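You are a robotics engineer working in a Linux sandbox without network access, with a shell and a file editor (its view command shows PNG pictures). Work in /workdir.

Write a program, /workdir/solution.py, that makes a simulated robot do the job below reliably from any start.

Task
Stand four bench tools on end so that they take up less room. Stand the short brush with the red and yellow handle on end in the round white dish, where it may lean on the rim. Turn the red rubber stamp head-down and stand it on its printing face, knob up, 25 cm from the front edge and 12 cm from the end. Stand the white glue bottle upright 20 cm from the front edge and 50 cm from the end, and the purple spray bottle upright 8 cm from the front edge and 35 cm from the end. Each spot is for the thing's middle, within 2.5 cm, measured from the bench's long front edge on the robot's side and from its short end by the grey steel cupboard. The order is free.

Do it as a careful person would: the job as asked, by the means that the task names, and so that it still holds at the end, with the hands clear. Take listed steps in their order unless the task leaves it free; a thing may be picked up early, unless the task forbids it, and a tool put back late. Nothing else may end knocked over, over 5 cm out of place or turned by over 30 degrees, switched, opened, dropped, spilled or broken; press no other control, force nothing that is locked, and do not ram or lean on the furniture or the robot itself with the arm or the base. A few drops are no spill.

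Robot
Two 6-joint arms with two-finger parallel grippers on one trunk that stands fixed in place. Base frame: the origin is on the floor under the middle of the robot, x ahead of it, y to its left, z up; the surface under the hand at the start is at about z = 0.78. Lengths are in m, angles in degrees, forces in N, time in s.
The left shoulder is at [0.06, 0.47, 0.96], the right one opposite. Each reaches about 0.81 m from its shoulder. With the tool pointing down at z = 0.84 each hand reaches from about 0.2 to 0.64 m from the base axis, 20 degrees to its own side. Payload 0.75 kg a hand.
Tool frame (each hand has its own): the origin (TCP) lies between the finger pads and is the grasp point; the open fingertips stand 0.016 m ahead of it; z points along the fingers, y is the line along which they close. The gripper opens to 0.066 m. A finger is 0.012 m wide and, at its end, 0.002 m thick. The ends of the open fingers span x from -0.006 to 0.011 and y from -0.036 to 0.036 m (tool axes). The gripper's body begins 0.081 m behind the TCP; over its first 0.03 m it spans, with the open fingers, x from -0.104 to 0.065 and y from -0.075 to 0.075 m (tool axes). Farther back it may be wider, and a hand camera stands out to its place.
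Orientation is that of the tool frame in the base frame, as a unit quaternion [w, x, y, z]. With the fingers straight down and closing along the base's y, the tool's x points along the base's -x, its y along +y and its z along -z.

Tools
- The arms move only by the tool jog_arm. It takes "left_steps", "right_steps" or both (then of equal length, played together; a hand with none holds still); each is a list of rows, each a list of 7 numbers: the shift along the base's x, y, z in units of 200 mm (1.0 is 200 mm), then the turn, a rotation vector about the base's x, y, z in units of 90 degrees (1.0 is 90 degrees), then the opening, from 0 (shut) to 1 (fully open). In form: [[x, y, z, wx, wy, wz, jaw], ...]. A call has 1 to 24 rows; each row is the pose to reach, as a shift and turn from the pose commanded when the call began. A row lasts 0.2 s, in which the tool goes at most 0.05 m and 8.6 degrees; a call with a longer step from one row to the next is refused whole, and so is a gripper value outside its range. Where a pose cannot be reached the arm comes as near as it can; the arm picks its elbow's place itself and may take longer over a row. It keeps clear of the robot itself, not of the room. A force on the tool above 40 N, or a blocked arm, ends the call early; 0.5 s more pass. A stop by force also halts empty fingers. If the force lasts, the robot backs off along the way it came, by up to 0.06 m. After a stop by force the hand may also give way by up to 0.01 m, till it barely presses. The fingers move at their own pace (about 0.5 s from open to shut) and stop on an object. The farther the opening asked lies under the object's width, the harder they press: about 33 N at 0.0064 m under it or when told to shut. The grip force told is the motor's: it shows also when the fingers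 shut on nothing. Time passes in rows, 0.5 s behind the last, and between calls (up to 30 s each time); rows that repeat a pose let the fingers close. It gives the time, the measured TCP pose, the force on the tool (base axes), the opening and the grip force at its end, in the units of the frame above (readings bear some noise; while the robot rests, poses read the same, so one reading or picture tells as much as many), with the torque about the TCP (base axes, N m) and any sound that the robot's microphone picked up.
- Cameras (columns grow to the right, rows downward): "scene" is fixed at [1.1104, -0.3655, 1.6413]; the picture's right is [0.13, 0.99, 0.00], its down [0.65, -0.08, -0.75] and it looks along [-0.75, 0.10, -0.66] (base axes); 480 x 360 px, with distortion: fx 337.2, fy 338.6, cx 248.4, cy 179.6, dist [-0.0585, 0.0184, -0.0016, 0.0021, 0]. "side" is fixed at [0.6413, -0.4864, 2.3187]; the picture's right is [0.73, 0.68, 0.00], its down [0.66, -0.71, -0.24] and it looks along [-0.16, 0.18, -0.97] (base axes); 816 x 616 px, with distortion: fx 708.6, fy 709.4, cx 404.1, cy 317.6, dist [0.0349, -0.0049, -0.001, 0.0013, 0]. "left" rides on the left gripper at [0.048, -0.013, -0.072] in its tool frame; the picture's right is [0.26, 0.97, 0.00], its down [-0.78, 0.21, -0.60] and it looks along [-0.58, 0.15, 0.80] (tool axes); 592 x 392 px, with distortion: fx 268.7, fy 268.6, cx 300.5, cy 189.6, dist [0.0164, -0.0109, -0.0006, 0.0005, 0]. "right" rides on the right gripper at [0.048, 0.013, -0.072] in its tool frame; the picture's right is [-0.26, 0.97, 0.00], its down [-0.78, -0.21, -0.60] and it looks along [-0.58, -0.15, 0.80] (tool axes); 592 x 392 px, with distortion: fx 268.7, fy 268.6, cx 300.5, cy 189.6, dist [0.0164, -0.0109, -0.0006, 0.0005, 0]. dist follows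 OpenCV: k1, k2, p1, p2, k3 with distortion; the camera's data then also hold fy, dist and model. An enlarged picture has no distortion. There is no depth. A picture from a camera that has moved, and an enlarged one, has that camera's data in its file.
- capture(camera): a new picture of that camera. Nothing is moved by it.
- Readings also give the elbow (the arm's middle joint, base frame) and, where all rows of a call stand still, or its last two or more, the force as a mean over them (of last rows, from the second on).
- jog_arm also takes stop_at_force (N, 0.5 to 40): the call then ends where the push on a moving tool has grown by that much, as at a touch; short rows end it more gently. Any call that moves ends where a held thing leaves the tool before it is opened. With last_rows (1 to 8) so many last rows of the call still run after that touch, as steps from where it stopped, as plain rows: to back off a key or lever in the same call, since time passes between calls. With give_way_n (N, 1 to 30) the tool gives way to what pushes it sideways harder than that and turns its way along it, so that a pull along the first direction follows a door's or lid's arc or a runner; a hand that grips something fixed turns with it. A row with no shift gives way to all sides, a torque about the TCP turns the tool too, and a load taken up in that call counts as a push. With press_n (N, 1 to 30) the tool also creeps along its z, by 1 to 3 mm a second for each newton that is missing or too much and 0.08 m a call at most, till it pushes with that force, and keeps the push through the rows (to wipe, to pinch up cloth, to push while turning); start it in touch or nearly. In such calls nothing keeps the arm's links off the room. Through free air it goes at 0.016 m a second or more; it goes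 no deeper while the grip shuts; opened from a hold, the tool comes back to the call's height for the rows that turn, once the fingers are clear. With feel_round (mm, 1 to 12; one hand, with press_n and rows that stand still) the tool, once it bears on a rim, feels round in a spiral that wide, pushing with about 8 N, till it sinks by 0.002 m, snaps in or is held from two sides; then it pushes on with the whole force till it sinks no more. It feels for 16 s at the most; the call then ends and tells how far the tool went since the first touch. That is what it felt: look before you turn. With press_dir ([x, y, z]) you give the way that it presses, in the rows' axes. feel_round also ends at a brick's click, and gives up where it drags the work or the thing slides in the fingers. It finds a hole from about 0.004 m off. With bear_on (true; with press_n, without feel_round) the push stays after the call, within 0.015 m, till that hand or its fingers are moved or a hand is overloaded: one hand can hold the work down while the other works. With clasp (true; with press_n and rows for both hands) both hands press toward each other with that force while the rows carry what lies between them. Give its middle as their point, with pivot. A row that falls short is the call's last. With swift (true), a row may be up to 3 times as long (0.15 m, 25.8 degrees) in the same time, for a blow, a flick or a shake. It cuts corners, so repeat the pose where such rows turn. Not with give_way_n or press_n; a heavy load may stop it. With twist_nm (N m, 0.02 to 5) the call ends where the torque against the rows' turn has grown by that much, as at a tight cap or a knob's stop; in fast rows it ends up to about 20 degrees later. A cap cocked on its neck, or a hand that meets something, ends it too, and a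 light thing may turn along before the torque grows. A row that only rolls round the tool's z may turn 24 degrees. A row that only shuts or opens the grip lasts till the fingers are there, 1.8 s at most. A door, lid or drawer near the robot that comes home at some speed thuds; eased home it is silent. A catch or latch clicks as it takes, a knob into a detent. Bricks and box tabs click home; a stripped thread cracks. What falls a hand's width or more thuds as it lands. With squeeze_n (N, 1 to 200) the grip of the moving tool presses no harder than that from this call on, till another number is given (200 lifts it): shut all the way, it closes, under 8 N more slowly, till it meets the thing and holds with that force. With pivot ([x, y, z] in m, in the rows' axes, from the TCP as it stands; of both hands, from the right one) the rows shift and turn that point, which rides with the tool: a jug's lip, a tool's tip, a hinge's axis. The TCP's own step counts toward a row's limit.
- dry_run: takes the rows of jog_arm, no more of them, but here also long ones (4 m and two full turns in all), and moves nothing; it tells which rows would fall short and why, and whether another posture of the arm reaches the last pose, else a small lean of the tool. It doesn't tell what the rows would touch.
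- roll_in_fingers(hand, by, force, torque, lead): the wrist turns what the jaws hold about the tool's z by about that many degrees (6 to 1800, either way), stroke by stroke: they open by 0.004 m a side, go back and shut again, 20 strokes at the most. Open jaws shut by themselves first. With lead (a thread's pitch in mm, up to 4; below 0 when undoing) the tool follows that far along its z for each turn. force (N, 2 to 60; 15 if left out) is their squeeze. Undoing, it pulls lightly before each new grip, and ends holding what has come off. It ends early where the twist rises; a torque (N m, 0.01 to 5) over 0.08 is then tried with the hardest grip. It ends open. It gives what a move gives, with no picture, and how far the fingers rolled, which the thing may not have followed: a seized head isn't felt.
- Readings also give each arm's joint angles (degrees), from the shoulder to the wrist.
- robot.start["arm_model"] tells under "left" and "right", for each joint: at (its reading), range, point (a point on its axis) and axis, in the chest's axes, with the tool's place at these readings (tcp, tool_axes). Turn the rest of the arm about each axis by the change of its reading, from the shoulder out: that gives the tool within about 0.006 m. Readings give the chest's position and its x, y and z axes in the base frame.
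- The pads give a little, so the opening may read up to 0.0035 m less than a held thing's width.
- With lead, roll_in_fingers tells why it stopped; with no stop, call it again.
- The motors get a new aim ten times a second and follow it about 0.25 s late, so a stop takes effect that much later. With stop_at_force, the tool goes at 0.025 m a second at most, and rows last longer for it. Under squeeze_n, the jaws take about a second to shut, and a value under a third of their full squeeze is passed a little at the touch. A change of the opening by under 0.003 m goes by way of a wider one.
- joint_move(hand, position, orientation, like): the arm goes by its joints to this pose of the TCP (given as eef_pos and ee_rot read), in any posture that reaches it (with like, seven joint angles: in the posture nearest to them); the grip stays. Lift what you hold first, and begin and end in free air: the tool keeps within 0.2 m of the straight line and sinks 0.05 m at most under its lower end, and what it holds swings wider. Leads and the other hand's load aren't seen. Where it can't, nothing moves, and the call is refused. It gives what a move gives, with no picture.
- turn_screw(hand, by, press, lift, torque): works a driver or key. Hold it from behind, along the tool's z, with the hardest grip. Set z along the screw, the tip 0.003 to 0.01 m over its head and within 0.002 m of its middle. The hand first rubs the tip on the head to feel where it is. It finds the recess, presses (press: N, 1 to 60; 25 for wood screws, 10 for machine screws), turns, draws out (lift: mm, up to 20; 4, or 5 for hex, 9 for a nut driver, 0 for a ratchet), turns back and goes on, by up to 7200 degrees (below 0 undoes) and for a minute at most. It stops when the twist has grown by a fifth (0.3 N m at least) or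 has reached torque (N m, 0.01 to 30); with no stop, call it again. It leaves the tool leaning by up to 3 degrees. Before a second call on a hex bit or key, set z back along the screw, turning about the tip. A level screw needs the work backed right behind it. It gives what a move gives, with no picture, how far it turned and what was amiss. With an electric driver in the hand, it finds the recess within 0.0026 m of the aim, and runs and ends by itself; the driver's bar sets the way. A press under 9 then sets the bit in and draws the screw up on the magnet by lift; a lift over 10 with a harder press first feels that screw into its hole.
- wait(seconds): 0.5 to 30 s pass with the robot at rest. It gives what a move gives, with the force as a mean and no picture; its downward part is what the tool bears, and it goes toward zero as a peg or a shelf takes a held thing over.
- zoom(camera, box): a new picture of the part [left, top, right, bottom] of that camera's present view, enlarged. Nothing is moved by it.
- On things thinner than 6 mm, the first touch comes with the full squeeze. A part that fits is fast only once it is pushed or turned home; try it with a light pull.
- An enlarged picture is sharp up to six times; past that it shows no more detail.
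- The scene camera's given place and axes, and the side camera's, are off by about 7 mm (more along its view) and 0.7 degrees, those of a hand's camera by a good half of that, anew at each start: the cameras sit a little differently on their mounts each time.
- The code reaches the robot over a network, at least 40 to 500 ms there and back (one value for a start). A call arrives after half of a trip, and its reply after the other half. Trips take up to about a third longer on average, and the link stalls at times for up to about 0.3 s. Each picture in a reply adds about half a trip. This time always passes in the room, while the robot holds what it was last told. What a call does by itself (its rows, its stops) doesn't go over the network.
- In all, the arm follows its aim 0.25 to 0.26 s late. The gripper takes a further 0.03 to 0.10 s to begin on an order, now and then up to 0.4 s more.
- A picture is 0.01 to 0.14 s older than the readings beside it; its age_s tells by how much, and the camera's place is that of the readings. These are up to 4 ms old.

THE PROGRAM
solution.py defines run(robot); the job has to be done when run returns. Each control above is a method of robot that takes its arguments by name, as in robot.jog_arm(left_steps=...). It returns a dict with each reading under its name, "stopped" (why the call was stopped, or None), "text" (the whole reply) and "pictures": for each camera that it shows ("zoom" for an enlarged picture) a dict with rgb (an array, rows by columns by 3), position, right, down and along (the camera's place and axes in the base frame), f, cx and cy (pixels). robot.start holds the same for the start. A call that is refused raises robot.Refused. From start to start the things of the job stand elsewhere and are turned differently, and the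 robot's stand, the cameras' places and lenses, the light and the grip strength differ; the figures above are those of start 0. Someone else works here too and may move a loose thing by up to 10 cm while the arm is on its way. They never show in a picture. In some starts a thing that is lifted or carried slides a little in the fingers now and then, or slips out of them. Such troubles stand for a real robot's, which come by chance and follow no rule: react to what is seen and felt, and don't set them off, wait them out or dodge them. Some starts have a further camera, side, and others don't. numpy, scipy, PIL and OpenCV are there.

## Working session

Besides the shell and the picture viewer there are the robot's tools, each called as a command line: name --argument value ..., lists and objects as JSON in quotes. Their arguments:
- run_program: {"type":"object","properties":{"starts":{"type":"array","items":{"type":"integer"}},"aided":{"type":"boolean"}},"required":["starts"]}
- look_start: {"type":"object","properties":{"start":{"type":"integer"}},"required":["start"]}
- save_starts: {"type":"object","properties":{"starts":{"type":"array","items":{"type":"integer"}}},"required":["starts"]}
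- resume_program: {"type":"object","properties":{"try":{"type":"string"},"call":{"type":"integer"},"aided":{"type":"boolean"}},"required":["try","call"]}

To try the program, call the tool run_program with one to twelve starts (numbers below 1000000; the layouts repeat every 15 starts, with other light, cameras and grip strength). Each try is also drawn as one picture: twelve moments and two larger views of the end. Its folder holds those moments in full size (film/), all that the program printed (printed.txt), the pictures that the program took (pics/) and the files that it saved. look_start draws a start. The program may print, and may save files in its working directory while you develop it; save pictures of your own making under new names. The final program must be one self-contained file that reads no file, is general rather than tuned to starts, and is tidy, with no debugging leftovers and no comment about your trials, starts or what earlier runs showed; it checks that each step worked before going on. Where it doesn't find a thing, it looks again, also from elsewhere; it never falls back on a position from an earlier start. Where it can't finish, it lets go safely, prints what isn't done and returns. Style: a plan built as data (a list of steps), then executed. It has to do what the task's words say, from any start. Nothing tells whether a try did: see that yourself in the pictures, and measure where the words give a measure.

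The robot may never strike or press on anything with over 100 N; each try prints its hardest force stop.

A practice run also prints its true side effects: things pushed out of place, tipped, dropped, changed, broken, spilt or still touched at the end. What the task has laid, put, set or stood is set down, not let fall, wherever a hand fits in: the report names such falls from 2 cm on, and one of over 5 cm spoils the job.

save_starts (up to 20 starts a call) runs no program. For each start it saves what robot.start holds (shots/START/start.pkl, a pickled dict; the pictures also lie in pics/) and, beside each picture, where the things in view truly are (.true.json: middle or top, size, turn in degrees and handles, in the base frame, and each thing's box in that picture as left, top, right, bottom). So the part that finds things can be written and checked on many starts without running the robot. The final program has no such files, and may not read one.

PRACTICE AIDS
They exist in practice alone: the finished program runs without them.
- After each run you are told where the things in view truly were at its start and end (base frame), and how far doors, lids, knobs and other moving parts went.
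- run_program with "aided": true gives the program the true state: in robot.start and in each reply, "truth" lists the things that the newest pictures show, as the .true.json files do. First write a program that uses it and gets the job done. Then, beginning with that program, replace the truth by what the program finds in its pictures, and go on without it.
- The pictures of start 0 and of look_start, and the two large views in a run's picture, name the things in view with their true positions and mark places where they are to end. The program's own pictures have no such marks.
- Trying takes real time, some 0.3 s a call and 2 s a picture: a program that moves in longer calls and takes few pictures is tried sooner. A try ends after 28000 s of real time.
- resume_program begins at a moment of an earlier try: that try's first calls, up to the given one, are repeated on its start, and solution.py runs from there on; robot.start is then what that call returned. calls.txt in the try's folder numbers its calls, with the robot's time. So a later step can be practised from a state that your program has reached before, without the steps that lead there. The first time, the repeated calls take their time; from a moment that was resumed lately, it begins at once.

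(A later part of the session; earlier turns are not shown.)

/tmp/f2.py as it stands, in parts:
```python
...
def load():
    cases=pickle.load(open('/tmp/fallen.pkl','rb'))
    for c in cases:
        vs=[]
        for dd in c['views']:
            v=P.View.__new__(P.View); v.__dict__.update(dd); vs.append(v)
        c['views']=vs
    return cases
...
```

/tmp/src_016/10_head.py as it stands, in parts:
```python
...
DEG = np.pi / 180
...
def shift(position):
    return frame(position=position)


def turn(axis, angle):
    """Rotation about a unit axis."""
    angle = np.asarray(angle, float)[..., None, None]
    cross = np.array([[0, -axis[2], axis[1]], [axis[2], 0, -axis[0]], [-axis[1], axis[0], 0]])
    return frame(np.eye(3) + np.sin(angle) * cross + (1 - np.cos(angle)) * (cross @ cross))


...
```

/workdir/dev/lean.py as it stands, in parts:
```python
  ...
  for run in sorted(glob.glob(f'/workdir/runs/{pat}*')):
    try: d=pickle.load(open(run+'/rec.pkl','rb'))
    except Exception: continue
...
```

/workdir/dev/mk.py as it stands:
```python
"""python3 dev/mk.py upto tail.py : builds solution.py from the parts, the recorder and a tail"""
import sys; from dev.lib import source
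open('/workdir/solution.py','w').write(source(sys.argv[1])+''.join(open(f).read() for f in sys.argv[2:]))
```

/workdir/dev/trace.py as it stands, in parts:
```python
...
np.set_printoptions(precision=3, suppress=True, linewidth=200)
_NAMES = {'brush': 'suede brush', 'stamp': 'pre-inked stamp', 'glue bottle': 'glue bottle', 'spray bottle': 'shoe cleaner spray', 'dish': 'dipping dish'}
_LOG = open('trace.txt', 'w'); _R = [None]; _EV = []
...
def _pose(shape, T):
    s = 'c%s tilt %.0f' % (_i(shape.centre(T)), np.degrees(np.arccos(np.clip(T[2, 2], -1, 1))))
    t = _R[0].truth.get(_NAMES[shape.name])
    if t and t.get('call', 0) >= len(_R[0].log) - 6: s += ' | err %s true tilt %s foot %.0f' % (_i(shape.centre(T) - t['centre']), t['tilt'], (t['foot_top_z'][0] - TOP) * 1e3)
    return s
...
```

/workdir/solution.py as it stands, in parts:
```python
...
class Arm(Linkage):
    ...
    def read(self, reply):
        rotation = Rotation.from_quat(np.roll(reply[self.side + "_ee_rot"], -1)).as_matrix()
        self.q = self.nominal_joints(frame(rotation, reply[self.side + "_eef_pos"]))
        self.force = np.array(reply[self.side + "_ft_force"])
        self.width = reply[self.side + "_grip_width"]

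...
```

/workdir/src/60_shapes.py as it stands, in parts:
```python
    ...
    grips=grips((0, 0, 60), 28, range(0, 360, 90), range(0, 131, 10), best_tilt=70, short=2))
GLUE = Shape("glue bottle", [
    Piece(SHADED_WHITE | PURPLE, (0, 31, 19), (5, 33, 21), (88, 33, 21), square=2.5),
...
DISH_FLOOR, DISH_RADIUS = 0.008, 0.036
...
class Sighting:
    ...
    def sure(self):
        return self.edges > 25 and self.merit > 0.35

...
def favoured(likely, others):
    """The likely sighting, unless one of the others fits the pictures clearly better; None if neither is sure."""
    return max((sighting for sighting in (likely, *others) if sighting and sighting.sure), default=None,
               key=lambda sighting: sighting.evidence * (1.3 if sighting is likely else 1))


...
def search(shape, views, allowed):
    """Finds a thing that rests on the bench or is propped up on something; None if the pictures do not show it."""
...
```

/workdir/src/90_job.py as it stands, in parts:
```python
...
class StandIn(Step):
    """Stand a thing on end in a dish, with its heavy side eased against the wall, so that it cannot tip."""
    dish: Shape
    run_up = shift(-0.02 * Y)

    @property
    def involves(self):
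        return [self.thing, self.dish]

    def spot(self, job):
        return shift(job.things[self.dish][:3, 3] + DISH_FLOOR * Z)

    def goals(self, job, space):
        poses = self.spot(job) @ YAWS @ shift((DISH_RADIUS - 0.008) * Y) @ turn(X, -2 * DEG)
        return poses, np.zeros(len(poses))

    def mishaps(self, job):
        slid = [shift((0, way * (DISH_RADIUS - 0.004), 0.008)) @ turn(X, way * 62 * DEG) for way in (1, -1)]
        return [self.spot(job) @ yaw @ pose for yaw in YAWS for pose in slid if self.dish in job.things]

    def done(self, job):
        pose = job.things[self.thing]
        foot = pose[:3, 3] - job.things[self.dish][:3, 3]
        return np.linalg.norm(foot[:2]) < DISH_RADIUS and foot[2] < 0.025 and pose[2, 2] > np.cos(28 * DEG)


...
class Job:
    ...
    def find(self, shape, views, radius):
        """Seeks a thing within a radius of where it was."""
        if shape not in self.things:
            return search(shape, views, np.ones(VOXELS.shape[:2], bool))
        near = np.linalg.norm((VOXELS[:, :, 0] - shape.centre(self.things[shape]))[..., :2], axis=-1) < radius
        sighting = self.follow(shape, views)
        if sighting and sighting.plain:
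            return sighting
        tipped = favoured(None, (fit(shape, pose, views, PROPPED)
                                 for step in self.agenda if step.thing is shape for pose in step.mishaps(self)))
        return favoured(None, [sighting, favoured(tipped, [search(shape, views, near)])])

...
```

View /workdir/v/a.png

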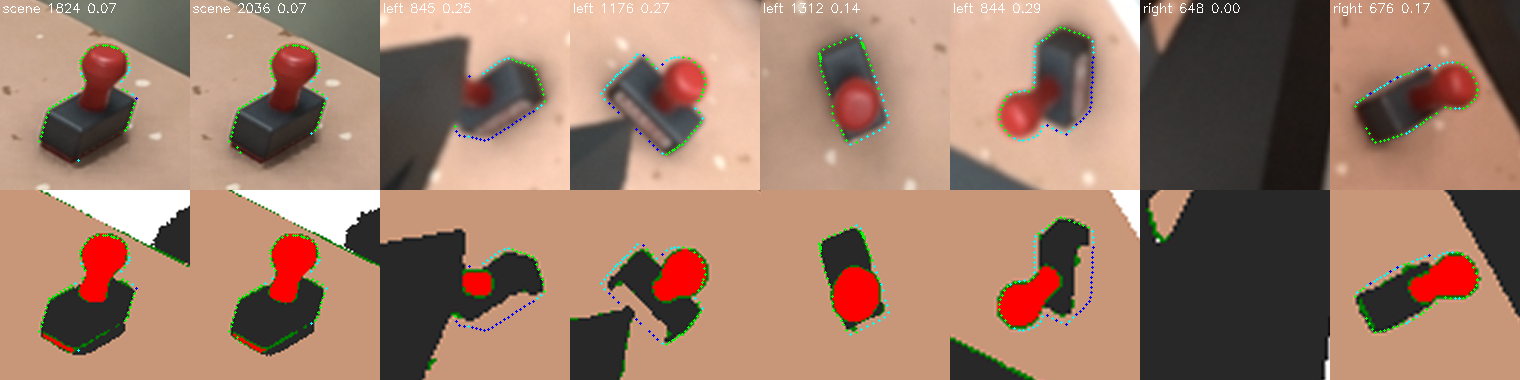

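```bash
cd /workdir; python3 - <<'E'
import glob,re,numpy as np
rows=[]
for run in sorted(glob.glob('runs/01[4-8]_*')):
    cur=None
    for l in open(run+'/trace.txt'):
        m=re.search(r'PLAN (\w+)',l)
        if m: cur=m[1]
        m=re.search(r'#(\d+)\s+(follow|in hand|find) ?(\w+)?(?: bottle)? e(\d+) s([\d.]+) b([\d.]+)',l)
        if m:
            e=re.search(r'err \[(.*?)\]',l); err=np.linalg.norm(eval(e[1])) if e else -1
            rows.append((run[6:],m[1],m[2],m[3] or cur,int(m[4]),float(m[5])-2*float(m[6]),err))
rows=[r for r in rows if r[0]!='16_start15']
print(len(rows))
for k in ('follow','in hand'):
  for n in ('brush','dish','glue','spray','stamp'):
    a=np.array([r[4:6] for r in rows if r[2]==k and r[3]==n])
    if len(a): print(k,n,len(a),'edges',np.percentile(a[:,0],[0,2,10,50]).round(),'merit',np.percentile(a[:,1],[0,2,10,50]).round(2))
for r in sorted(rows,key=lambda r:r[5]-0.2-12/r[4])[:14]: print(r[:5],'%.2f err %.0f'%r[5:])
E
```

```text
1766
follow brush 184 edges [ 16.  48. 137. 208.] merit [-0.25 -0.04  0.57  0.76]
follow dish 138 edges [ 34.  36.  43. 112.] merit [0.54 0.56 0.64 0.72]
follow glue 152 edges [ 75.  88.  94. 116.] merit [0.64 0.73 0.88 0.95]
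follow spray 168 edges [117. 166. 212. 312.] merit [0.25 0.51 0.56 0.62]
follow stamp 272 edges [ 60.  91. 112. 159.] merit [0.36 0.51 0.57 0.76]
in hand brush 102 edges [ 66. 102. 137. 176.] merit [0.5  0.52 0.67 0.78]
in hand glue 60 edges [46. 52. 60. 74.] merit [0.48 0.69 0.73 0.86]
in hand spray 72 edges [ 66. 103. 138. 198.] merit [0.36 0.4  0.44 0.56]
in hand stamp 140 edges [ 43.  53.  69. 108.] merit [0.36 0.41 0.54 0.75]
('15_start11', '93', 'follow', 'brush', 16) -0.09 err 52
('15_start11', '91', 'follow', 'brush', 20) -0.03 err 52
('15_start12', '91', 'follow', 'brush', 21) 0.01 err 56
('15_start12', '89', 'follow', 'brush', 28) 0.03 err 56
('15_start11', '135', 'follow', 'brush', 124) -0.25 err 52
('15_start12', '100', 'follow', 'brush', 58) -0.10 err 34
('15_start12', '98', 'follow', 'brush', 67) 0.07 err 34
('15_start12', '142', 'follow', 'brush', 274) -0.05 err 34
('15_start13', '503', 'follow', 'spray', 117) 0.25 err 24
('14_start3', '280', 'in hand', 'stamp', 60) 0.38 err 6
('14_start3', '273', 'in hand', 'stamp', 69) 0.36 err 5
('14_start2', '132', 'in hand', 'glue', 46) 0.48 err 11
('15_start12', '91', 'find', 'brush', 81) 0.38 err 34
('18_start47', '189', 'in hand', 'spray', 66) 0.42 err 3
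```

```bash
cd /workdir; python3 - <<'E'
from dev.sub import sub
sub('src/60_shapes.py',[('self.edges > 25 and self.merit > 0.35','self.edges > 25 and self.merit > 0.25')])
sub('src/90_job.py',[('favoured(None, [sighting, favoured(tipped','favoured(sighting, [favoured(tipped'),
('shift((DISH_RADIUS - 0.008) * Y) @ turn(X, -2 * DEG)','shift((DISH_RADIUS - 0.006) * Y) @ turn(X, -DEG)'),('shift(-0.02 * Y)','shift(-0.022 * Y)')])
import glob,pickle,numpy as np
for run in sorted(glob.glob('runs/018_*')+glob.glob('runs/016_start4*')):
    d=pickle.load(open(run+'/rec.pkl','rb')); H={}
    for i,(n,kw,r) in enumerate(d['log']):
        for t in r.get('truth') or []:
            if t['name'] in('suede brush','pre-inked stamp','glue bottle','shoe cleaner spray'): H[t['name'][-5:]]=max(H.get(t['name'][-5:],0),round(t['foot_top_z'][0]*1e3-780))
    print(run[5:],H)
E
```

```text
016_start41 {'brush': 113, 'spray': 34, 'stamp': 35, 'ottle': 20}
016_start42 {'brush': 92, 'spray': 70, 'stamp': 40, 'ottle': 21}
016_start43 {'brush': 116, 'spray': 32, 'stamp': 71, 'ottle': 20}
018_start44 {'brush': 85, 'spray': 65, 'stamp': 71, 'ottle': 21}
018_start45 {'brush': 103, 'spray': 69, 'stamp': 69, 'ottle': 20}
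018_start46 {'brush': 96, 'spray': 118, 'stamp': 67, 'ottle': 21}
018_start47 {'brush': 103, 'spray': 21, 'stamp': 52, 'ottle': 20}
018_start48 {'brush': 94, 'spray': 22, 'stamp': 94, 'ottle': 20}
018_start49 {'brush': 122, 'spray': 37, 'stamp': 37, 'ottle': 21}
018_start50 {'brush': 117, 'spray': 63, 'stamp': 49, 'ottle': 20}
018_start51 {'brush': 96, 'spray': 20, 'stamp': 51, 'ottle': 20}
```

```bash
cd /workdir; ls runs/016_start15 | head -20; python3 - <<'E'
import pickle,glob,numpy as np
for run,calls in (('014_start2',[62]),('015_start13',[460]),('015_start9',[350]),('016_start15',[62,390,676,891])):
    d=pickle.load(open(f'runs/{run}/rec.pkl','rb')); L=d['log']
    for c in calls:
        s=next(iter(L[c][1]))[:-6]; j=c
        while not(L[j][0]=='jog_arm' and next(iter(L[j][1].values()))[-1][-1]>0): j-=1
        print(run,c,'grip t',L[j+1][2]['t'],'z %.3f'%L[j+1][2][s+'_eef_pos'][2],'slip t',L[c][2]['t'],'z %.3f'%L[c][2][s+'_eef_pos'][2],'moved %.0f'%(1e3*np.linalg.norm(np.subtract(L[c][2][s+'_eef_pos'],L[j+1][2][s+'_eef_pos'])[:2])),'widths',[round(L[k][2][s+'_grip_width']*1e3,1) for k in range(j+1,c+1) if L[k][0]=='jog_arm'][-6:])
E
grep -n "in hand" runs/015_start13/trace.txt | awk -F'#' '{n=$2+0} n>430 && n<462' | cut -c1-170;  grep -n "in hand" runs/016_start15/trace.txt | awk -F'#' '{n=$2+0} (n>50 && n<63)||(n>375&&n<391)||(n>665&&n<677)||(n>875&&n<892)' | cut -c1-170
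```

```text
calls.txt
film
film.png
pics
printed.txt
rec.pkl
solution.py
trace.txt
014_start2 62 grip t 158.5 z 0.795 slip t 161.7 z 0.813 moved 2 widths [26.5, 0.0, 0.0]
015_start13 460 grip t 824.5 z 0.959 slip t 833.9 z 1.120 moved 4 widths [32.7, 32.7, 32.7, 0.2]
015_start9 350 grip t 645.6 z 0.799 slip t 655.2 z 0.849 moved 1 widths [26.4, 26.4, 26.4, 0.2, 0.2]
016_start15 62 grip t 152.1 z 0.799 slip t 163.8 z 0.871 moved 4 widths [25.9, 25.9, 25.9, 25.9, 0.0]
016_start15 390 grip t 752.4 z 0.794 slip t 761.2 z 0.918 moved 8 widths [27.3, 27.3, 27.3, 0.1]
016_start15 676 grip t 1367.4 z 0.854 slip t 1370.9 z 0.877 moved 4 widths [26.7, 26.7, 0.0]
016_start15 891 grip t 1774.3 z 0.795 slip t 1782.8 z 0.942 moved 12 widths [26.4, 26.4, 26.4, 0.1]
231:#459   in hand e290 s0.71 b0.03 change [0,-3,0] [-1,0,1] c[463,-599,914] tilt 1 | err [-5,2,1] true tilt 2 foot 20 w32.7
18:#60   in hand e111 s0.80 b0.03 change [0,0,0] [0,0,0] c[283,-26,811] tilt 91 | err [-2,0,-1] true tilt 1 foot 21 w25.9
216:#389   in hand e165 s0.89 b0.02 change [0,0,-1] [0,1,-1] c[373,-236,808] tilt 97 | err [-3,0,0] true tilt 173 foot 10 w27.3
539:#890   in hand e146 s0.86 b0.03 change [1,-1,-1] [1,1,-1] c[369,-302,808] tilt 90 | err [-4,-1,0] true tilt 0 foot 17 w26.4
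```

```bash
cd /workdir; python3 dev/mk.py 99; python3 - <<'E'
import ast,re,collections
src=open('solution.py').read(); tree=ast.parse(src)
words=collections.Counter(re.findall(r'[A-Za-z_]\w*',src))
defs=set()
for n in ast.walk(tree):
    if isinstance(n,(ast.FunctionDef,ast.ClassDef)): defs.add(n.name)
    if isinstance(n,ast.Name) and isinstance(n.ctx,ast.Store): defs.add(n.id)
    if isinstance(n,ast.Attribute) and isinstance(n.ctx,ast.Store): defs.add(n.attr)
    if isinstance(n,ast.alias): defs.add(n.asname or n.name)
    if isinstance(n,ast.arg): defs.add(n.arg)
print('once:',sorted(d for d in defs if words[d]<2))
for f in ast.walk(tree):
    if isinstance(f,ast.FunctionDef):
        st={n.id for n in ast.walk(f) if isinstance(n,ast.Name) and isinstance(n.ctx,ast.Store)}|{a.arg for a in f.args.args}
        ld={n.id for n in ast.walk(f) if isinstance(n,ast.Name) and isinstance(n.ctx,ast.Load)}
        if st-ld-{'_','self'}: print(f.name,st-ld-{'_','self'})
for i,l in enumerate(src.split('\n'),1):
    if len(l)>116: print(i,len(l),l.strip())
print(len(re.findall(r'\n\n\n\n',src)),[m.start() for m in re.finditer(r'[^\n]\n\n# ---',src)])
E
```

```text
once: ['__getitem__', '__post_init__']
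mishaps {'job'}
goals {'space'}
646 120 self.corners = MM * np.vstack([outline * (length, width, 0) + (sum(x), y, z) for z, length, width, *x in rings])
751 120 ranges = np.linalg.norm(placed(pose, np.array([piece.middle for piece in shape.pieces])) - view.pose[:3, 3], axis=1)
873 118 """For each colour of the shape, how well the pictures agree that it fills each voxel; BENCH counts bare views."""
893 125 for colours, points in [(colours, placed(pose, points)) for colours, points in shape.probes] + [(BENCH, around)]:
1092 119 costs[chosen] = np.where(gaps > 0.001, crowding(gaps) + (np.maximum(2 - slack / (7 * DEG), 0) ** 2).sum(1), np.inf)
1127 121 spots = spots[near & (abs(spots[:, 1]) < 0.4) & (room.inward(spots) > 0.05) & (space.gaps(spots) > 0.05)] * (1, 1, 0)
1196 122 np.clip(middles - np.array([0, 20, 10, 0, 0, 0]) * DEG, JOINT_LOW, JOINT_HIGH)[:, :, None]], 2)
1204 117 return [[ups[up[k]]]] * bool(up[k]) + [[vias[up[k], down[k], via[k]], downs[down[k]]]] + [[goal]] * bool(down[k])
1250 117 match = match_specks(find_specks(view), self.marks, view.pose, 4 * slope @ arm.covariance @ slope.T, least=7)
1361 118 SHAVES = (0, 0.006, 0.012, 0.02)    # how much of the mapped clutter is doubted, in turn, while no step can be planned
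1375 121 return Space(self.room, {shape: pose for shape, pose in self.things.items() if shape not in without}, self.shave)
1437 117 fit(shape, shift(-slid * Z) @ arm.pose @ turn(Y, swing * DEG) @ inverse(arm.hold), views, HELD, arm.pose)
1464 120 return plan_transfer(space, self.room, self.arms, step.thing, self.things[step.thing], *step.goals(self, space))
1 []
```

```bash
cd /workdir; ls; ls src dev; wc -l src/* solution.py; cat dev/mk.py; cat dev/sub.py
```

```text
__pycache__
dev
mos.py
pics
runs
shots
solution.py
src
start0
v
dev:
base0.py
base1.py
cal0.py
e1.py
e2.py
e3.py
lean.py
lg.py
lib.py
mk.py
moved.py
pics.py
rec.py
rows.py
scen.py
sub.py
summ.py
trace.py
vis0.py
vis1.py
x_survey.py

src:
10_head.py
20_view.py
30_arm.py
40_motion.py
50_calibrate.py
60_shapes.py
70_room.py
80_plan.py
85_eyes.py
90_job.py
    93 src/10_head.py
   206 src/20_view.py
   112 src/30_arm.py
   106 src/40_motion.py
   116 src/50_calibrate.py
   312 src/60_shapes.py
   101 src/70_room.py
   158 src/80_plan.py
    75 src/85_eyes.py
   350 src/90_job.py
  1629 solution.py
  3258 total
"""python3 dev/mk.py upto tail.py : builds solution.py from the parts, the recorder and a tail"""
import sys; from dev.lib import source
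open('/workdir/solution.py','w').write(source(sys.argv[1])+''.join(open(f).read() for f in sys.argv[2:]))
def sub(p,pairs):
    s=open(p).read()
    for a,b in pairs:
        assert s.count(a)==1,(p,a,s.count(a)); s=s.replace(a,b)
    open(p,'w').write(s)
```

```bash
cd /workdir; sed -n 1,520p solution.py
```

```text
"""Stands a brush, a stamp, a glue bottle and a spray bottle on end on the bench.

The specks on the bench top serve as landmarks: they calibrate the cameras and the arms against
each other. Things are found by fitting their shapes to the pictures, and every move is planned
round what the pictures show. PLAN, at the end of the file, lists the steps; run() executes them.
"""
from contextlib import suppress
from dataclasses import dataclass
from functools import cached_property
from itertools import cycle, product

import cv2
import numpy as np
from scipy import ndimage
from scipy.cluster.hierarchy import fclusterdata
from scipy.spatial import ConvexHull, cKDTree
from scipy.spatial.transform import Rotation

TOP = 0.78                      # height of the bench top
DEG = np.pi / 180
X, Y, Z = np.eye(3)
SIDES = ("left", "right")


class Trouble(Exception):
    """An attempt cannot go on as planned."""


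class Blocked(Trouble):
    """A step cannot be planned as things stand."""


# ---------------------------------------------------------------------------------- geometry
# Poses are 4x4 matrices; all helpers also take stacks of them.

def frame(rotation=np.eye(3), position=(0, 0, 0)):
    rotation, position = np.asarray(rotation), np.asarray(position)
    pose = np.zeros(np.broadcast_shapes(rotation.shape[:-2], position.shape[:-1]) + (4, 4))
    pose[..., :3, :3], pose[..., :3, 3], pose[..., 3, 3] = rotation, position, 1
    return pose


def shift(position):
    return frame(position=position)


def turn(axis, angle):
    """Rotation about a unit axis."""
    angle = np.asarray(angle, float)[..., None, None]
    cross = np.array([[0, -axis[2], axis[1]], [axis[2], 0, -axis[0]], [-axis[1], axis[0], 0]])
    return frame(np.eye(3) + np.sin(angle) * cross + (1 - np.cos(angle)) * (cross @ cross))


def twist(six):
    """Pose from a shift and a rotation vector."""
    return frame(Rotation.from_rotvec(six[..., 3:]).as_matrix(), six[..., :3])


def nudged(pose, six):
    """The pose shifted, and turned about its own origin, in base axes."""
    step = twist(six)
    return frame(step[..., :3, :3] @ pose[..., :3, :3], pose[..., :3, 3] + step[..., :3, 3])


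def difference(pose, origin):
    """The six numbers that nudge origin to pose."""
    rotation = pose[..., :3, :3] @ np.swapaxes(origin[..., :3, :3], -1, -2)
    return np.concatenate([pose[..., :3, 3] - origin[..., :3, 3],
                           Rotation.from_matrix(rotation).as_rotvec()], -1)


def apart(pose, other):
    """Distance and angle between two poses."""
    six = difference(pose, other)
    return np.linalg.norm(six[..., :3], axis=-1), np.linalg.norm(six[..., 3:], axis=-1)


def between(start, end, count):
    """Poses on the straight way from start to end, both included."""
    return nudged(start, np.linspace(0, 1, count)[:, None] * difference(end, start))


def placed(pose, points):
    return points @ np.swapaxes(pose[..., :3, :3], -1, -2) + pose[..., None, :3, 3]


def jacobian(function, at, step=1e-5):
    base = function(at)
    return np.stack([(function(at + d) - base) / step for d in np.eye(len(at)) * step], -1)


inverse = np.linalg.inv


# ----------------------------------------------------------------------------------- pictures

class View:
    """One picture with the lens and the pose of its camera."""

    def __init__(self, camera, picture):
        self.camera, self.rgb = camera, picture["rgb"]
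        axes = np.array([picture["right"], picture["down"], picture["along"]]).T
        self.pose = frame(Rotation.from_matrix(axes).as_matrix(), picture["position"])
        self.focal = np.array([picture["f"], picture.get("fy", picture["f"])])
        self.centre = np.array([picture["cx"], picture["cy"]])
        self.dist = np.array(picture.get("dist", np.zeros(5)), float)
        self.size = np.array(self.rgb.shape[1::-1])
        self.tint = bench_tint(self.rgb)
        self.colours = name_colours(self.rgb, self.tint)

    def project(self, points):
        """Pixels and depths of points."""
        local = (points - self.pose[:3, 3].astype(points.dtype)) @ self.pose[:3, :3].astype(points.dtype)
        depth = local[..., 2]
        ahead = np.maximum(depth, 1e-3)
        x, y = np.clip(local[..., 0] / ahead, -1.8, 1.8), np.clip(local[..., 1] / ahead, -1.8, 1.8)
        if self.dist.any():
            k1, k2, p1, p2, k3 = self.dist.tolist()
            r = x * x + y * y
            gain = 1 + r * (k1 + r * (k2 + r * k3))
            x, y = (x * gain + 2 * p1 * x * y + p2 * (r + 2 * x * x),
                    y * gain + p1 * (r + 2 * y * y) + 2 * p2 * x * y)
        pixels = np.stack([x, y], -1) * self.focal.astype(points.dtype) + self.centre.astype(points.dtype)
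        return np.where(depth[..., None] > 0.01, pixels, -1000), depth

    def sample(self, image, points):
        """The image's values at a two-dimensional array of points, 0 outside the picture."""
        pixels = self.project(points)[0].astype(np.float32)
        return cv2.remap(image, pixels, None, cv2.INTER_LINEAR)

    def colours_at(self, pixels):
        return pick(self.colours, pixels)

    @cached_property
    def voxel_pixels(self):
        return np.rint(self.project(VOXELS)[0]).astype(np.int16)


def pick(image, pixels):
    """The image's values at these pixels, 0 outside it."""
    column, row = np.moveaxis(np.rint(pixels).astype(np.int32), -1, 0)
    inside = (column >= 0) & (column < image.shape[1]) & (row >= 0) & (row < image.shape[0])
    return image[row * inside, column * inside] * inside


AREA = np.array([[0.1, -0.6], [0.8, 0.55]])     # the part of the base's xy plane that is mapped
MM = 0.001
BENCH_TINT = np.array([0.23, 0.18, 5.0])
FLOOR_PLAN = np.stack(np.broadcast_arrays(
    np.arange(*AREA[:, 0], MM)[:, None], np.arange(*AREA[:, 1], MM), TOP), -1).astype(np.float32)
CELL = 0.005
VOXELS = np.stack(np.meshgrid(np.arange(*AREA[:, 0], CELL), np.arange(*AREA[:, 1], CELL),
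                              TOP + np.arange(CELL / 2, 0.235, CELL), indexing="ij"), -1).astype(np.float32)

# Colours are bits, so that they can be combined. Their limits are tints relative to the bench's.
BENCH, RED, YELLOW, ORANGE, PURPLE, WHITE, DARK, OTHER = (1 << k for k in range(8))
COLOUR_LIMITS = {
    DARK: ((-0.5, -0.42, -9), (0.2, 0.2, -0.55)),
    WHITE: ((-0.5, -0.42, -0.55), (-0.12, 0.05, 9)),
    BENCH: ((-0.12, -0.1, -0.75), (0.2, 0.25, 0.4)),
    OTHER: ((-0.12, -0.1, -0.75), (-0.055, 0.02, -0.2)),
    RED: ((0.35, -0.35, -9), (9, 0.45, 9)),
    YELLOW: ((-0.25, 0.3, -9), (0.15, 9, 9)),
    ORANGE: ((0.15, 0.45, -9), (0.6, 9, 9)),
    PURPLE: ((-0.3, -9, -9), (0.6, -0.42, 9)),
}


def tints(rgb):
    """Red over green, green over blue and brightness, all as logarithms."""
    r, g, b = np.moveaxis(np.log(rgb.astype(np.float32) + 4), -1, 0)
    return np.stack([r - g, g - b, (r + g + b) / 3], -1)


def bench_tint(rgb):
    """The colour in which a picture shows the bench top."""
    tint = tints(rgb[::2, ::2])
    salmon = ((tint > (0.12, 0.02, 4.2)) & (tint < (0.55, 0.4, 6))).all(-1)
    return np.median(tint[salmon], axis=0) if salmon.sum() > 200 else BENCH_TINT


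def name_colours(rgb, bench):
    tint = tints(cv2.GaussianBlur(rgb, (0, 0), 0.7)) - bench.astype(np.float32)
    colours = np.full(rgb.shape[:2], OTHER, np.uint8)
    for colour, (low, high) in COLOUR_LIMITS.items():
        colours[cv2.inRange(tint, low, high) > 0] = colour
    return colours


def bare_bench(image, tint):
    """Where an image shows the bench top, its specks included."""
    off = tints(cv2.GaussianBlur(image, (0, 0), 1)) - tint
    bare = (abs(off[..., 0]) < 0.14) & (abs(off[..., 1]) < 0.11) & (off[..., 2] > -0.6)
    bare = cv2.morphologyEx(bare.astype(np.uint8), cv2.MORPH_OPEN, np.ones((3, 3), np.uint8))
    holes = ndimage.label(bare == 0)[0]
    return (bare > 0) | (np.bincount(holes.ravel())[holes] < 250)


def shrunk(mask, pixels):
    return cv2.erode(mask.astype(np.uint8), np.ones((2 * pixels + 1,) * 2, np.uint8)) > 0


@dataclass
class Specks:
    """Light and dark specks of the bench top as one picture shows them."""
    rays: np.ndarray            # directions in the camera's axes
    signs: np.ndarray           # 1 for light, -1 for dark
    spread: np.ndarray          # how far each may be off on the bench

    def on_bench(self, camera):
        rays = self.rays @ camera[:3, :3].T
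        return camera[:2, 3] + rays[:, :2] * (TOP - camera[2, 3]) / np.minimum(rays[:, 2:], -0.05)

    def marks(self, camera):
        return np.c_[self.on_bench(camera), self.signs]

    def __getitem__(self, chosen):
        return Specks(self.rays[chosen], self.signs[chosen], self.spread[chosen])

    def joined(self, other, camera):
        """With the further specks of another picture from the same place."""
        new = other[cKDTree(self.marks(camera)).query(other.marks(camera))[0] > 0.003]
        return Specks(*(np.concatenate(pair) for pair in zip(vars(self).values(), vars(new).values())))


def find_specks(view):
    plan = view.sample(view.rgb, FLOOR_PLAN)
    bare = shrunk(bare_bench(plan, view.tint), 3)
    weight = bare.astype(np.float32)
    light = np.log(plan[..., 1:].mean(-1, dtype=np.float32) + 4) * weight
    fine, coarse = (cv2.GaussianBlur(light, (0, 0), s) / (cv2.GaussianBlur(weight, (0, 0), s) + 1e-4)
                    for s in (2, 6))
    inner = np.pad(shrunk(bare, 4)[1:-1, 1:-1], 1)
    points, signs = [], []
    for sign in (1, -1):
        u = sign * (fine - coarse)
        i, j = np.nonzero((u == cv2.dilate(u, np.ones((7, 7), np.uint8))) & (u > 0.025) & inner)
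        gx, gy = (u[i + 1, j] - u[i - 1, j]) / 2, (u[i, j + 1] - u[i, j - 1]) / 2
        xx, yy = u[i + 1, j] + u[i - 1, j] - 2 * u[i, j], u[i, j + 1] + u[i, j - 1] - 2 * u[i, j]
        xy = (u[i + 1, j + 1] + u[i - 1, j - 1] - u[i + 1, j - 1] - u[i - 1, j + 1]) / 4
        det = xx * yy - xy * xy
        round_ = det > 0.16 * (xx + yy) ** 2
        peak = np.c_[xy * gy - yy * gx, xy * gx - xx * gy, 0 * det][round_] / det[round_, None]
        points.append(FLOOR_PLAN[i, j][round_] + peak * MM)
        signs.append(np.full(len(peak), sign))
    rays = (np.vstack(points) - view.pose[:3, 3]) @ view.pose[:3, :3]
    pixel = rays[:, 2] ** 2 / view.focal[0] / (view.pose[2, 3] - TOP)
    specks = Specks(rays / np.linalg.norm(rays, axis=1, keepdims=True), np.concatenate(signs),
                    0.0003 + 0.2 * pixel)
    return specks[pixel < 0.0045]


@dataclass
class Match:
    pose: np.ndarray            # of the camera
    information: np.ndarray     # what the specks alone tell of that pose, 6x6
    specks: np.ndarray          # indices of the matched specks
    marks: np.ndarray           # indices of their landmarks


def match_specks(specks, marks, guess, covariance, least):
    """The camera pose near the guess that lays the most specks on the landmarks, or None."""
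    if min(len(specks.rays), len(marks)) < least:
        return None

    def on_bench(six):
        return specks.on_bench(nudged(guess, six))

    cell, tree, prior = 0.004, cKDTree(marks), inverse(covariance)
    draws = np.random.default_rng(0).multivariate_normal(np.zeros(6), covariance, 300)
    draws[0] = 0
    wander = np.median([np.linalg.norm(on_bench(d) - on_bench(draws[0]), axis=1) for d in draws[:30]])
    cells = int(min(4 * wander, 0.09) / cell) + 2
    alike = specks.signs[:, None] == marks[:, 2]
    votes = []
    for six in draws[:300 if wander > 0.008 else 30]:
        gaps = (marks[None, :, :2] - on_bench(six)[:, None])[alike] / cell + cells
        gaps = gaps[((gaps > 0) & (gaps < 2 * cells)).all(1)].astype(int)
        tally = np.bincount(gaps @ (2 * cells, 1), minlength=4 * cells ** 2).reshape(2 * cells, -1)
        tally = tally[1:, 1:] + tally[:-1, 1:] + tally[1:, :-1] + tally[:-1, :-1]
        peak = np.array(np.unravel_index(tally.argmax(), tally.shape))
        votes.append((tally.max(), six + np.r_[(peak + 1 - cells) * cell, 0, 0, 0, 0]))
    best = None
    for _, six in sorted(votes, key=lambda vote: -vote[0])[:8]:
        for tolerance in (0.007, 0.005, 0.004, 0.003, 0.002, 0.002, 0.002):
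            points = on_bench(six)
            gaps, nearest = tree.query(np.c_[points, specks.signs])
            hit = gaps < tolerance
            slope = (jacobian(on_bench, six) / specks.spread[:, None, None])[hit]
            miss = ((marks[nearest, :2] - points) / specks.spread[:, None])[hit]
            weight = 1 / (1 + (miss ** 2).sum(1) / (2 + tolerance / MM))
            information = np.einsum("n,nia,nib->ab", weight, slope, slope)
            six = six + np.linalg.solve(information + prior,
                                        np.einsum("n,nia,ni->a", weight, slope, miss) - prior @ six)
        if hit.sum() >= least and six @ prior @ six < 60:
            best = Match(nudged(guess, six), information, np.nonzero(hit)[0], nearest[hit])
            least = hit.sum() + 1
    return best


# --------------------------------------------------------------------------------------- arms

UPPER_ARM, FOREARM, HAND = (0.0596, 0, 0.3), (0, 0, 0.3), (0, 0, 0.1997)
# Plans keep the joints clear of their stops, and elbow and wrist bent; small corrections may use the spare.
JOINT_LOW = np.array([-60, -60, 36, -168, 14, -168]) * DEG
JOINT_HIGH = np.array([120, 66, 165, 168, 120, 168]) * DEG
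SPARE = np.array([10, 3, 12, 5, 5, 5]) * DEG
PARK = np.array([-20, -30, 90, 0, 100, 0]) * DEG
OPENING = 0.066

# The errors of an arm, as one vector, and how large they are expected to be.
OFFSET, SAG, BASE, MOUNT, PLAY = (slice(k, k + 6) for k in range(0, 30, 6))
ERROR_SPREAD = np.r_[[3 * DEG] * 6, [3 * DEG] * 6, [0.003] * 3, [0.15 * DEG] * 3,
                     [0.003] * 3, [0.4 * DEG] * 3, [0.15 * DEG] * 6]


class Linkage:
    """The kinematics of one arm, and the errors by which the true arm differs from its readings."""

    def __init__(self, start, side):
        model = start["arm_model"][side]
        self.shoulder = shift(np.add(start["chest position"], model["point"][1]))
        self.up = Z * np.sign(model["axis"][0][2])
        tool = frame(Rotation.from_matrix(np.transpose(model["tool_axes"])).as_matrix(), start[side + "_eef_pos"])
        self.mount = inverse(tool) @ View(side, start["pictures"][side]).pose
        self.errors = np.zeros(len(ERROR_SPREAD))
        self.covariance = np.diag(ERROR_SPREAD ** 2)

    def links(self, q):
        """The frames that the six joints carry; the last is the tool's."""
        frames, pose = [], self.shoulder
        for k, (reach, axis) in enumerate([((0, 0, 0), self.up), ((0, 0, 0), Y), (UPPER_ARM, Y),
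                                           (FOREARM, self.up), ((0, 0, 0), Y), (HAND, self.up)]):
            pose = pose @ shift(reach) @ turn(axis, q[..., k])
            frames.append(pose)
        return frames

    def nominal(self, q):
        return self.links(q)[-1]

    def nominal_joints(self, tool):
        """The joint angles of a tool pose; NaN where it is out of reach."""
        wrist = (inverse(self.shoulder) @ tool @ shift(np.negative(HAND)))[..., :3, 3]
        upper, fore = np.linalg.norm(UPPER_ARM), FOREARM[2]
        crook = np.arctan2(UPPER_ARM[0], UPPER_ARM[2])
        cosine = ((wrist ** 2).sum(-1) - upper ** 2 - fore ** 2) / (2 * upper * fore)
        bend = np.arccos(np.where(abs(cosine) < 1, cosine, np.nan))
        swing = np.arctan2(wrist[..., 1], wrist[..., 0])
        lean = (np.arctan2(np.hypot(wrist[..., 0], wrist[..., 1]), wrist[..., 2])
                - np.arctan2(fore * np.sin(bend), upper + fore * np.cos(bend)) - crook)
        rest = turn(Y, -(lean + bend + crook)) @ turn(Z, -swing) @ tool
        sign = self.up[2]
        return np.stack([sign * swing, lean, bend + crook,
                         sign * np.arctan2(rest[..., 1, 2], rest[..., 0, 2]),
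                         np.arccos(np.clip(rest[..., 2, 2], -1, 1)),
                         sign * np.arctan2(rest[..., 2, 1], -rest[..., 2, 0])], -1)

    def readings(self, view):
        """The joint angles at which a picture of the hand's camera was taken."""
        return self.nominal_joints(view.pose @ inverse(self.mount))

    def levers(self, q):
        """The lever by which the hand's weight pulls at each joint."""
        links = self.links(q)
        middle = placed(links[-1], np.array([[-0.015, 0, -0.12]]))[..., 0, :]
        axes = (self.up, Y, Y, self.up, Y, self.up)
        return np.stack([np.cross(middle - link[..., :3, 3], link[..., :3, :3] @ axis)[..., 2]
                         for link, axis in zip(links, axes)], -1)

    def _bias(self, q, errors):
        return errors[OFFSET] + errors[PLAY] + errors[SAG] * self.levers(q)

    def _base(self, errors):
        return self.shoulder @ twist(errors[BASE]) @ inverse(self.shoulder)

    def tool(self, q, errors=None):
        """The true tool pose at these readings."""
        errors = self.errors if errors is None else errors
        return self._base(errors) @ self.nominal(q + self._bias(q, errors))

    def camera(self, q, errors=None):
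        errors = self.errors if errors is None else errors
        return self.tool(q, errors) @ self.mount @ twist(errors[MOUNT])

    def joints(self, tool, spare=0):
        """The readings at which the tool truly has this pose; NaN where it cannot."""
        true = self.nominal_joints(inverse(self._base(self.errors)) @ tool)
        q = true - self._bias(true - self.errors[OFFSET], self.errors)
        allowed = ((q > JOINT_LOW - spare) & (q < JOINT_HIGH + spare)).all(-1, keepdims=True)
        return np.where(allowed, q, np.nan)

    def forget_play(self, share):
        """The play in the joints changes as they move."""
        keep = np.ones(len(self.errors))
        keep[PLAY] = np.sqrt(1 - share)
        self.errors *= keep
        self.covariance = self.covariance * np.outer(keep, keep) + np.diag((1 - keep ** 2) * ERROR_SPREAD ** 2)

    def expect_camera(self, q):
        """The hand camera's pose, and how it depends on the errors."""
        pose = self.camera(q)
        return pose, jacobian(lambda e: difference(self.camera(q, e), pose), self.errors)

    def learn(self, q, match):
        """Takes in a measured pose of the hand camera."""
        pose, slope = self.expect_camera(q)
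        expected = slope @ self.covariance @ slope.T
        gain = self.covariance @ slope.T @ inverse(expected)
        self.errors += gain @ difference(match.pose, pose)
        self.covariance -= gain @ (expected - inverse(inverse(expected) + match.information)) @ gain.T



# The joints are soft: each trails its aim by its friction, and droops under the hand's weight.
FRICTION = np.array([0.2, 0.95, 0.4, 0.3, 0.3, 0.2]) * DEG
DROOP = np.array([0, 3, 0.3, 5, 4.5, 0]) * DEG


def friction(step):
    """By which the aims must lead for the joints to make this step."""
    return FRICTION * np.clip(step / (0.05 * DEG), -1, 1)


class Arm(Linkage):
    """One arm: what it reads, what it was last told, and the ways to move it."""

    def __init__(self, robot, side):
        super().__init__(robot.start, side)
        self.robot, self.side, self.jaw = robot, side, 1.0
        self.hold = None                # the tool's pose in the frame of the thing it last took
        self.read(robot.start)
        self.lead = np.zeros(6)         # by which the aims must lead further, as under a load
        self.aim = self.aim_for(self.q)

    def read(self, reply):
        rotation = Rotation.from_quat(np.roll(reply[self.side + "_ee_rot"], -1)).as_matrix()
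        self.q = self.nominal_joints(frame(rotation, reply[self.side + "_eef_pos"]))
        self.force = np.array(reply[self.side + "_ft_force"])
        self.width = reply[self.side + "_grip_width"]

    @property
    def pose(self):
        return self.tool(self.q)

    @property
    def holding(self):
        return self.jaw == 0 and self.width > 0.005

    def aim_for(self, q):
        return q + self.lead - DROOP * self.levers(q)

    def send(self, aims):
        """Plays joint aims, one a row."""
        for first in range(0, len(aims), 18):
            part = np.array(aims[first:first + 18])
            steps = difference(self.nominal(part), self.nominal(self.aim)) / np.repeat([0.2, 90 * DEG], 3)
            rows = [step + [self.jaw] for step in steps.tolist()]
            try:
                reply = self.robot.jog_arm(**{self.side + "_steps": rows})
            except self.robot.Refused as refusal:
                raise Trouble(f"a move was refused: {refusal}") from refusal
            self.read(reply)
            if reply["stopped"]:
                self.aim, self.lead = self.q, np.zeros(6)
                raise Trouble(reply["stopped"])
            self.aim = part[-1]

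    def glide(self, path, pace=1.0):
        """Takes the joints gently through a path of readings."""
        path = np.vstack([self.q, path])
        push = friction(np.diff(path, axis=0))
        corners = np.stack([self.aim_for(path[:-1]) + push, self.aim_for(path[1:]) + push], 1).reshape(-1, 6)
        fine = np.vstack([np.linspace(a, b, int(abs(b - a).max() / DEG) + 2)
                          for a, b in zip([self.aim, *corners], corners)])
        poses = self.nominal(fine)
        distance, angle = apart(poses[1:], poses[:-1])
        rows = np.r_[0, np.cumsum(np.maximum(distance / 0.045, angle / (8 * DEG)))] / pace
        eased = rows[-1] * np.sin(np.linspace(0, np.pi / 2, int(rows[-1] * np.pi / 2) + 2)[1:]) ** 2
        self.forget_play(min(abs(np.diff(path, axis=0)).sum() / (60 * DEG), 1))
        self.send(np.stack([np.interp([*eased, rows[-1]], rows, joint) for joint in fine.T], -1))
        lag = self.aim - self.aim_for(self.q)
        slid = (abs(self.q - path[0]) > 0.15 * DEG) & (abs(push[-1]) == FRICTION)
        self.lead += np.where(slid, lag - push[-1], lag - np.clip(lag, -FRICTION, FRICTION))

    def slide(self, pose, pace=0.4):
        """Moves the tool straight to a pose."""
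        distance, angle = apart(pose, self.pose)
        path = self.joints(between(self.pose, pose, int(max(distance / 0.015, angle / (4 * DEG))) + 2), SPARE)[1:]
        if np.isnan(path).any():
            raise Trouble("the pose is out of reach")
        self.glide(path, pace)

    def settle(self, pose, tries=3):
        """Brings the tool to a pose as exactly as it goes."""
        for _ in range(tries):
            distance, angle = apart(self.pose, pose)
            if distance < 0.0012 and angle < 0.6 * DEG:
                break
            self.slide(pose)

    def lower(self, depth):
        """Goes down by this much at most, till it bears on something, and eases off; says whether it did."""
        start, q, least = self.pose, self.q, np.inf
        for sunk in np.arange(0.003, depth + 0.003, 0.003):
            before, q = q, self.joints(shift(-sunk * Z) @ start, SPARE)
            if np.isnan(q).any():
                break
            self.send([self.aim_for(q) + friction(q - before)] * 2)
            lag, least = sunk - (start[2, 3] - self.pose[2, 3]), min(least, self.force[2])
            if lag > 0.007 or (lag > 0.003 and self.force[2] - least > 6):
                self.send([self.aim_for(self.q)] * 2)
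                return True
        return False

    def set_jaw(self, opening):
        self.jaw = min(opening / OPENING, 1.0)
        self.send([self.aim] * 3)


# -------------------------------------------------------------------------------- calibration
```

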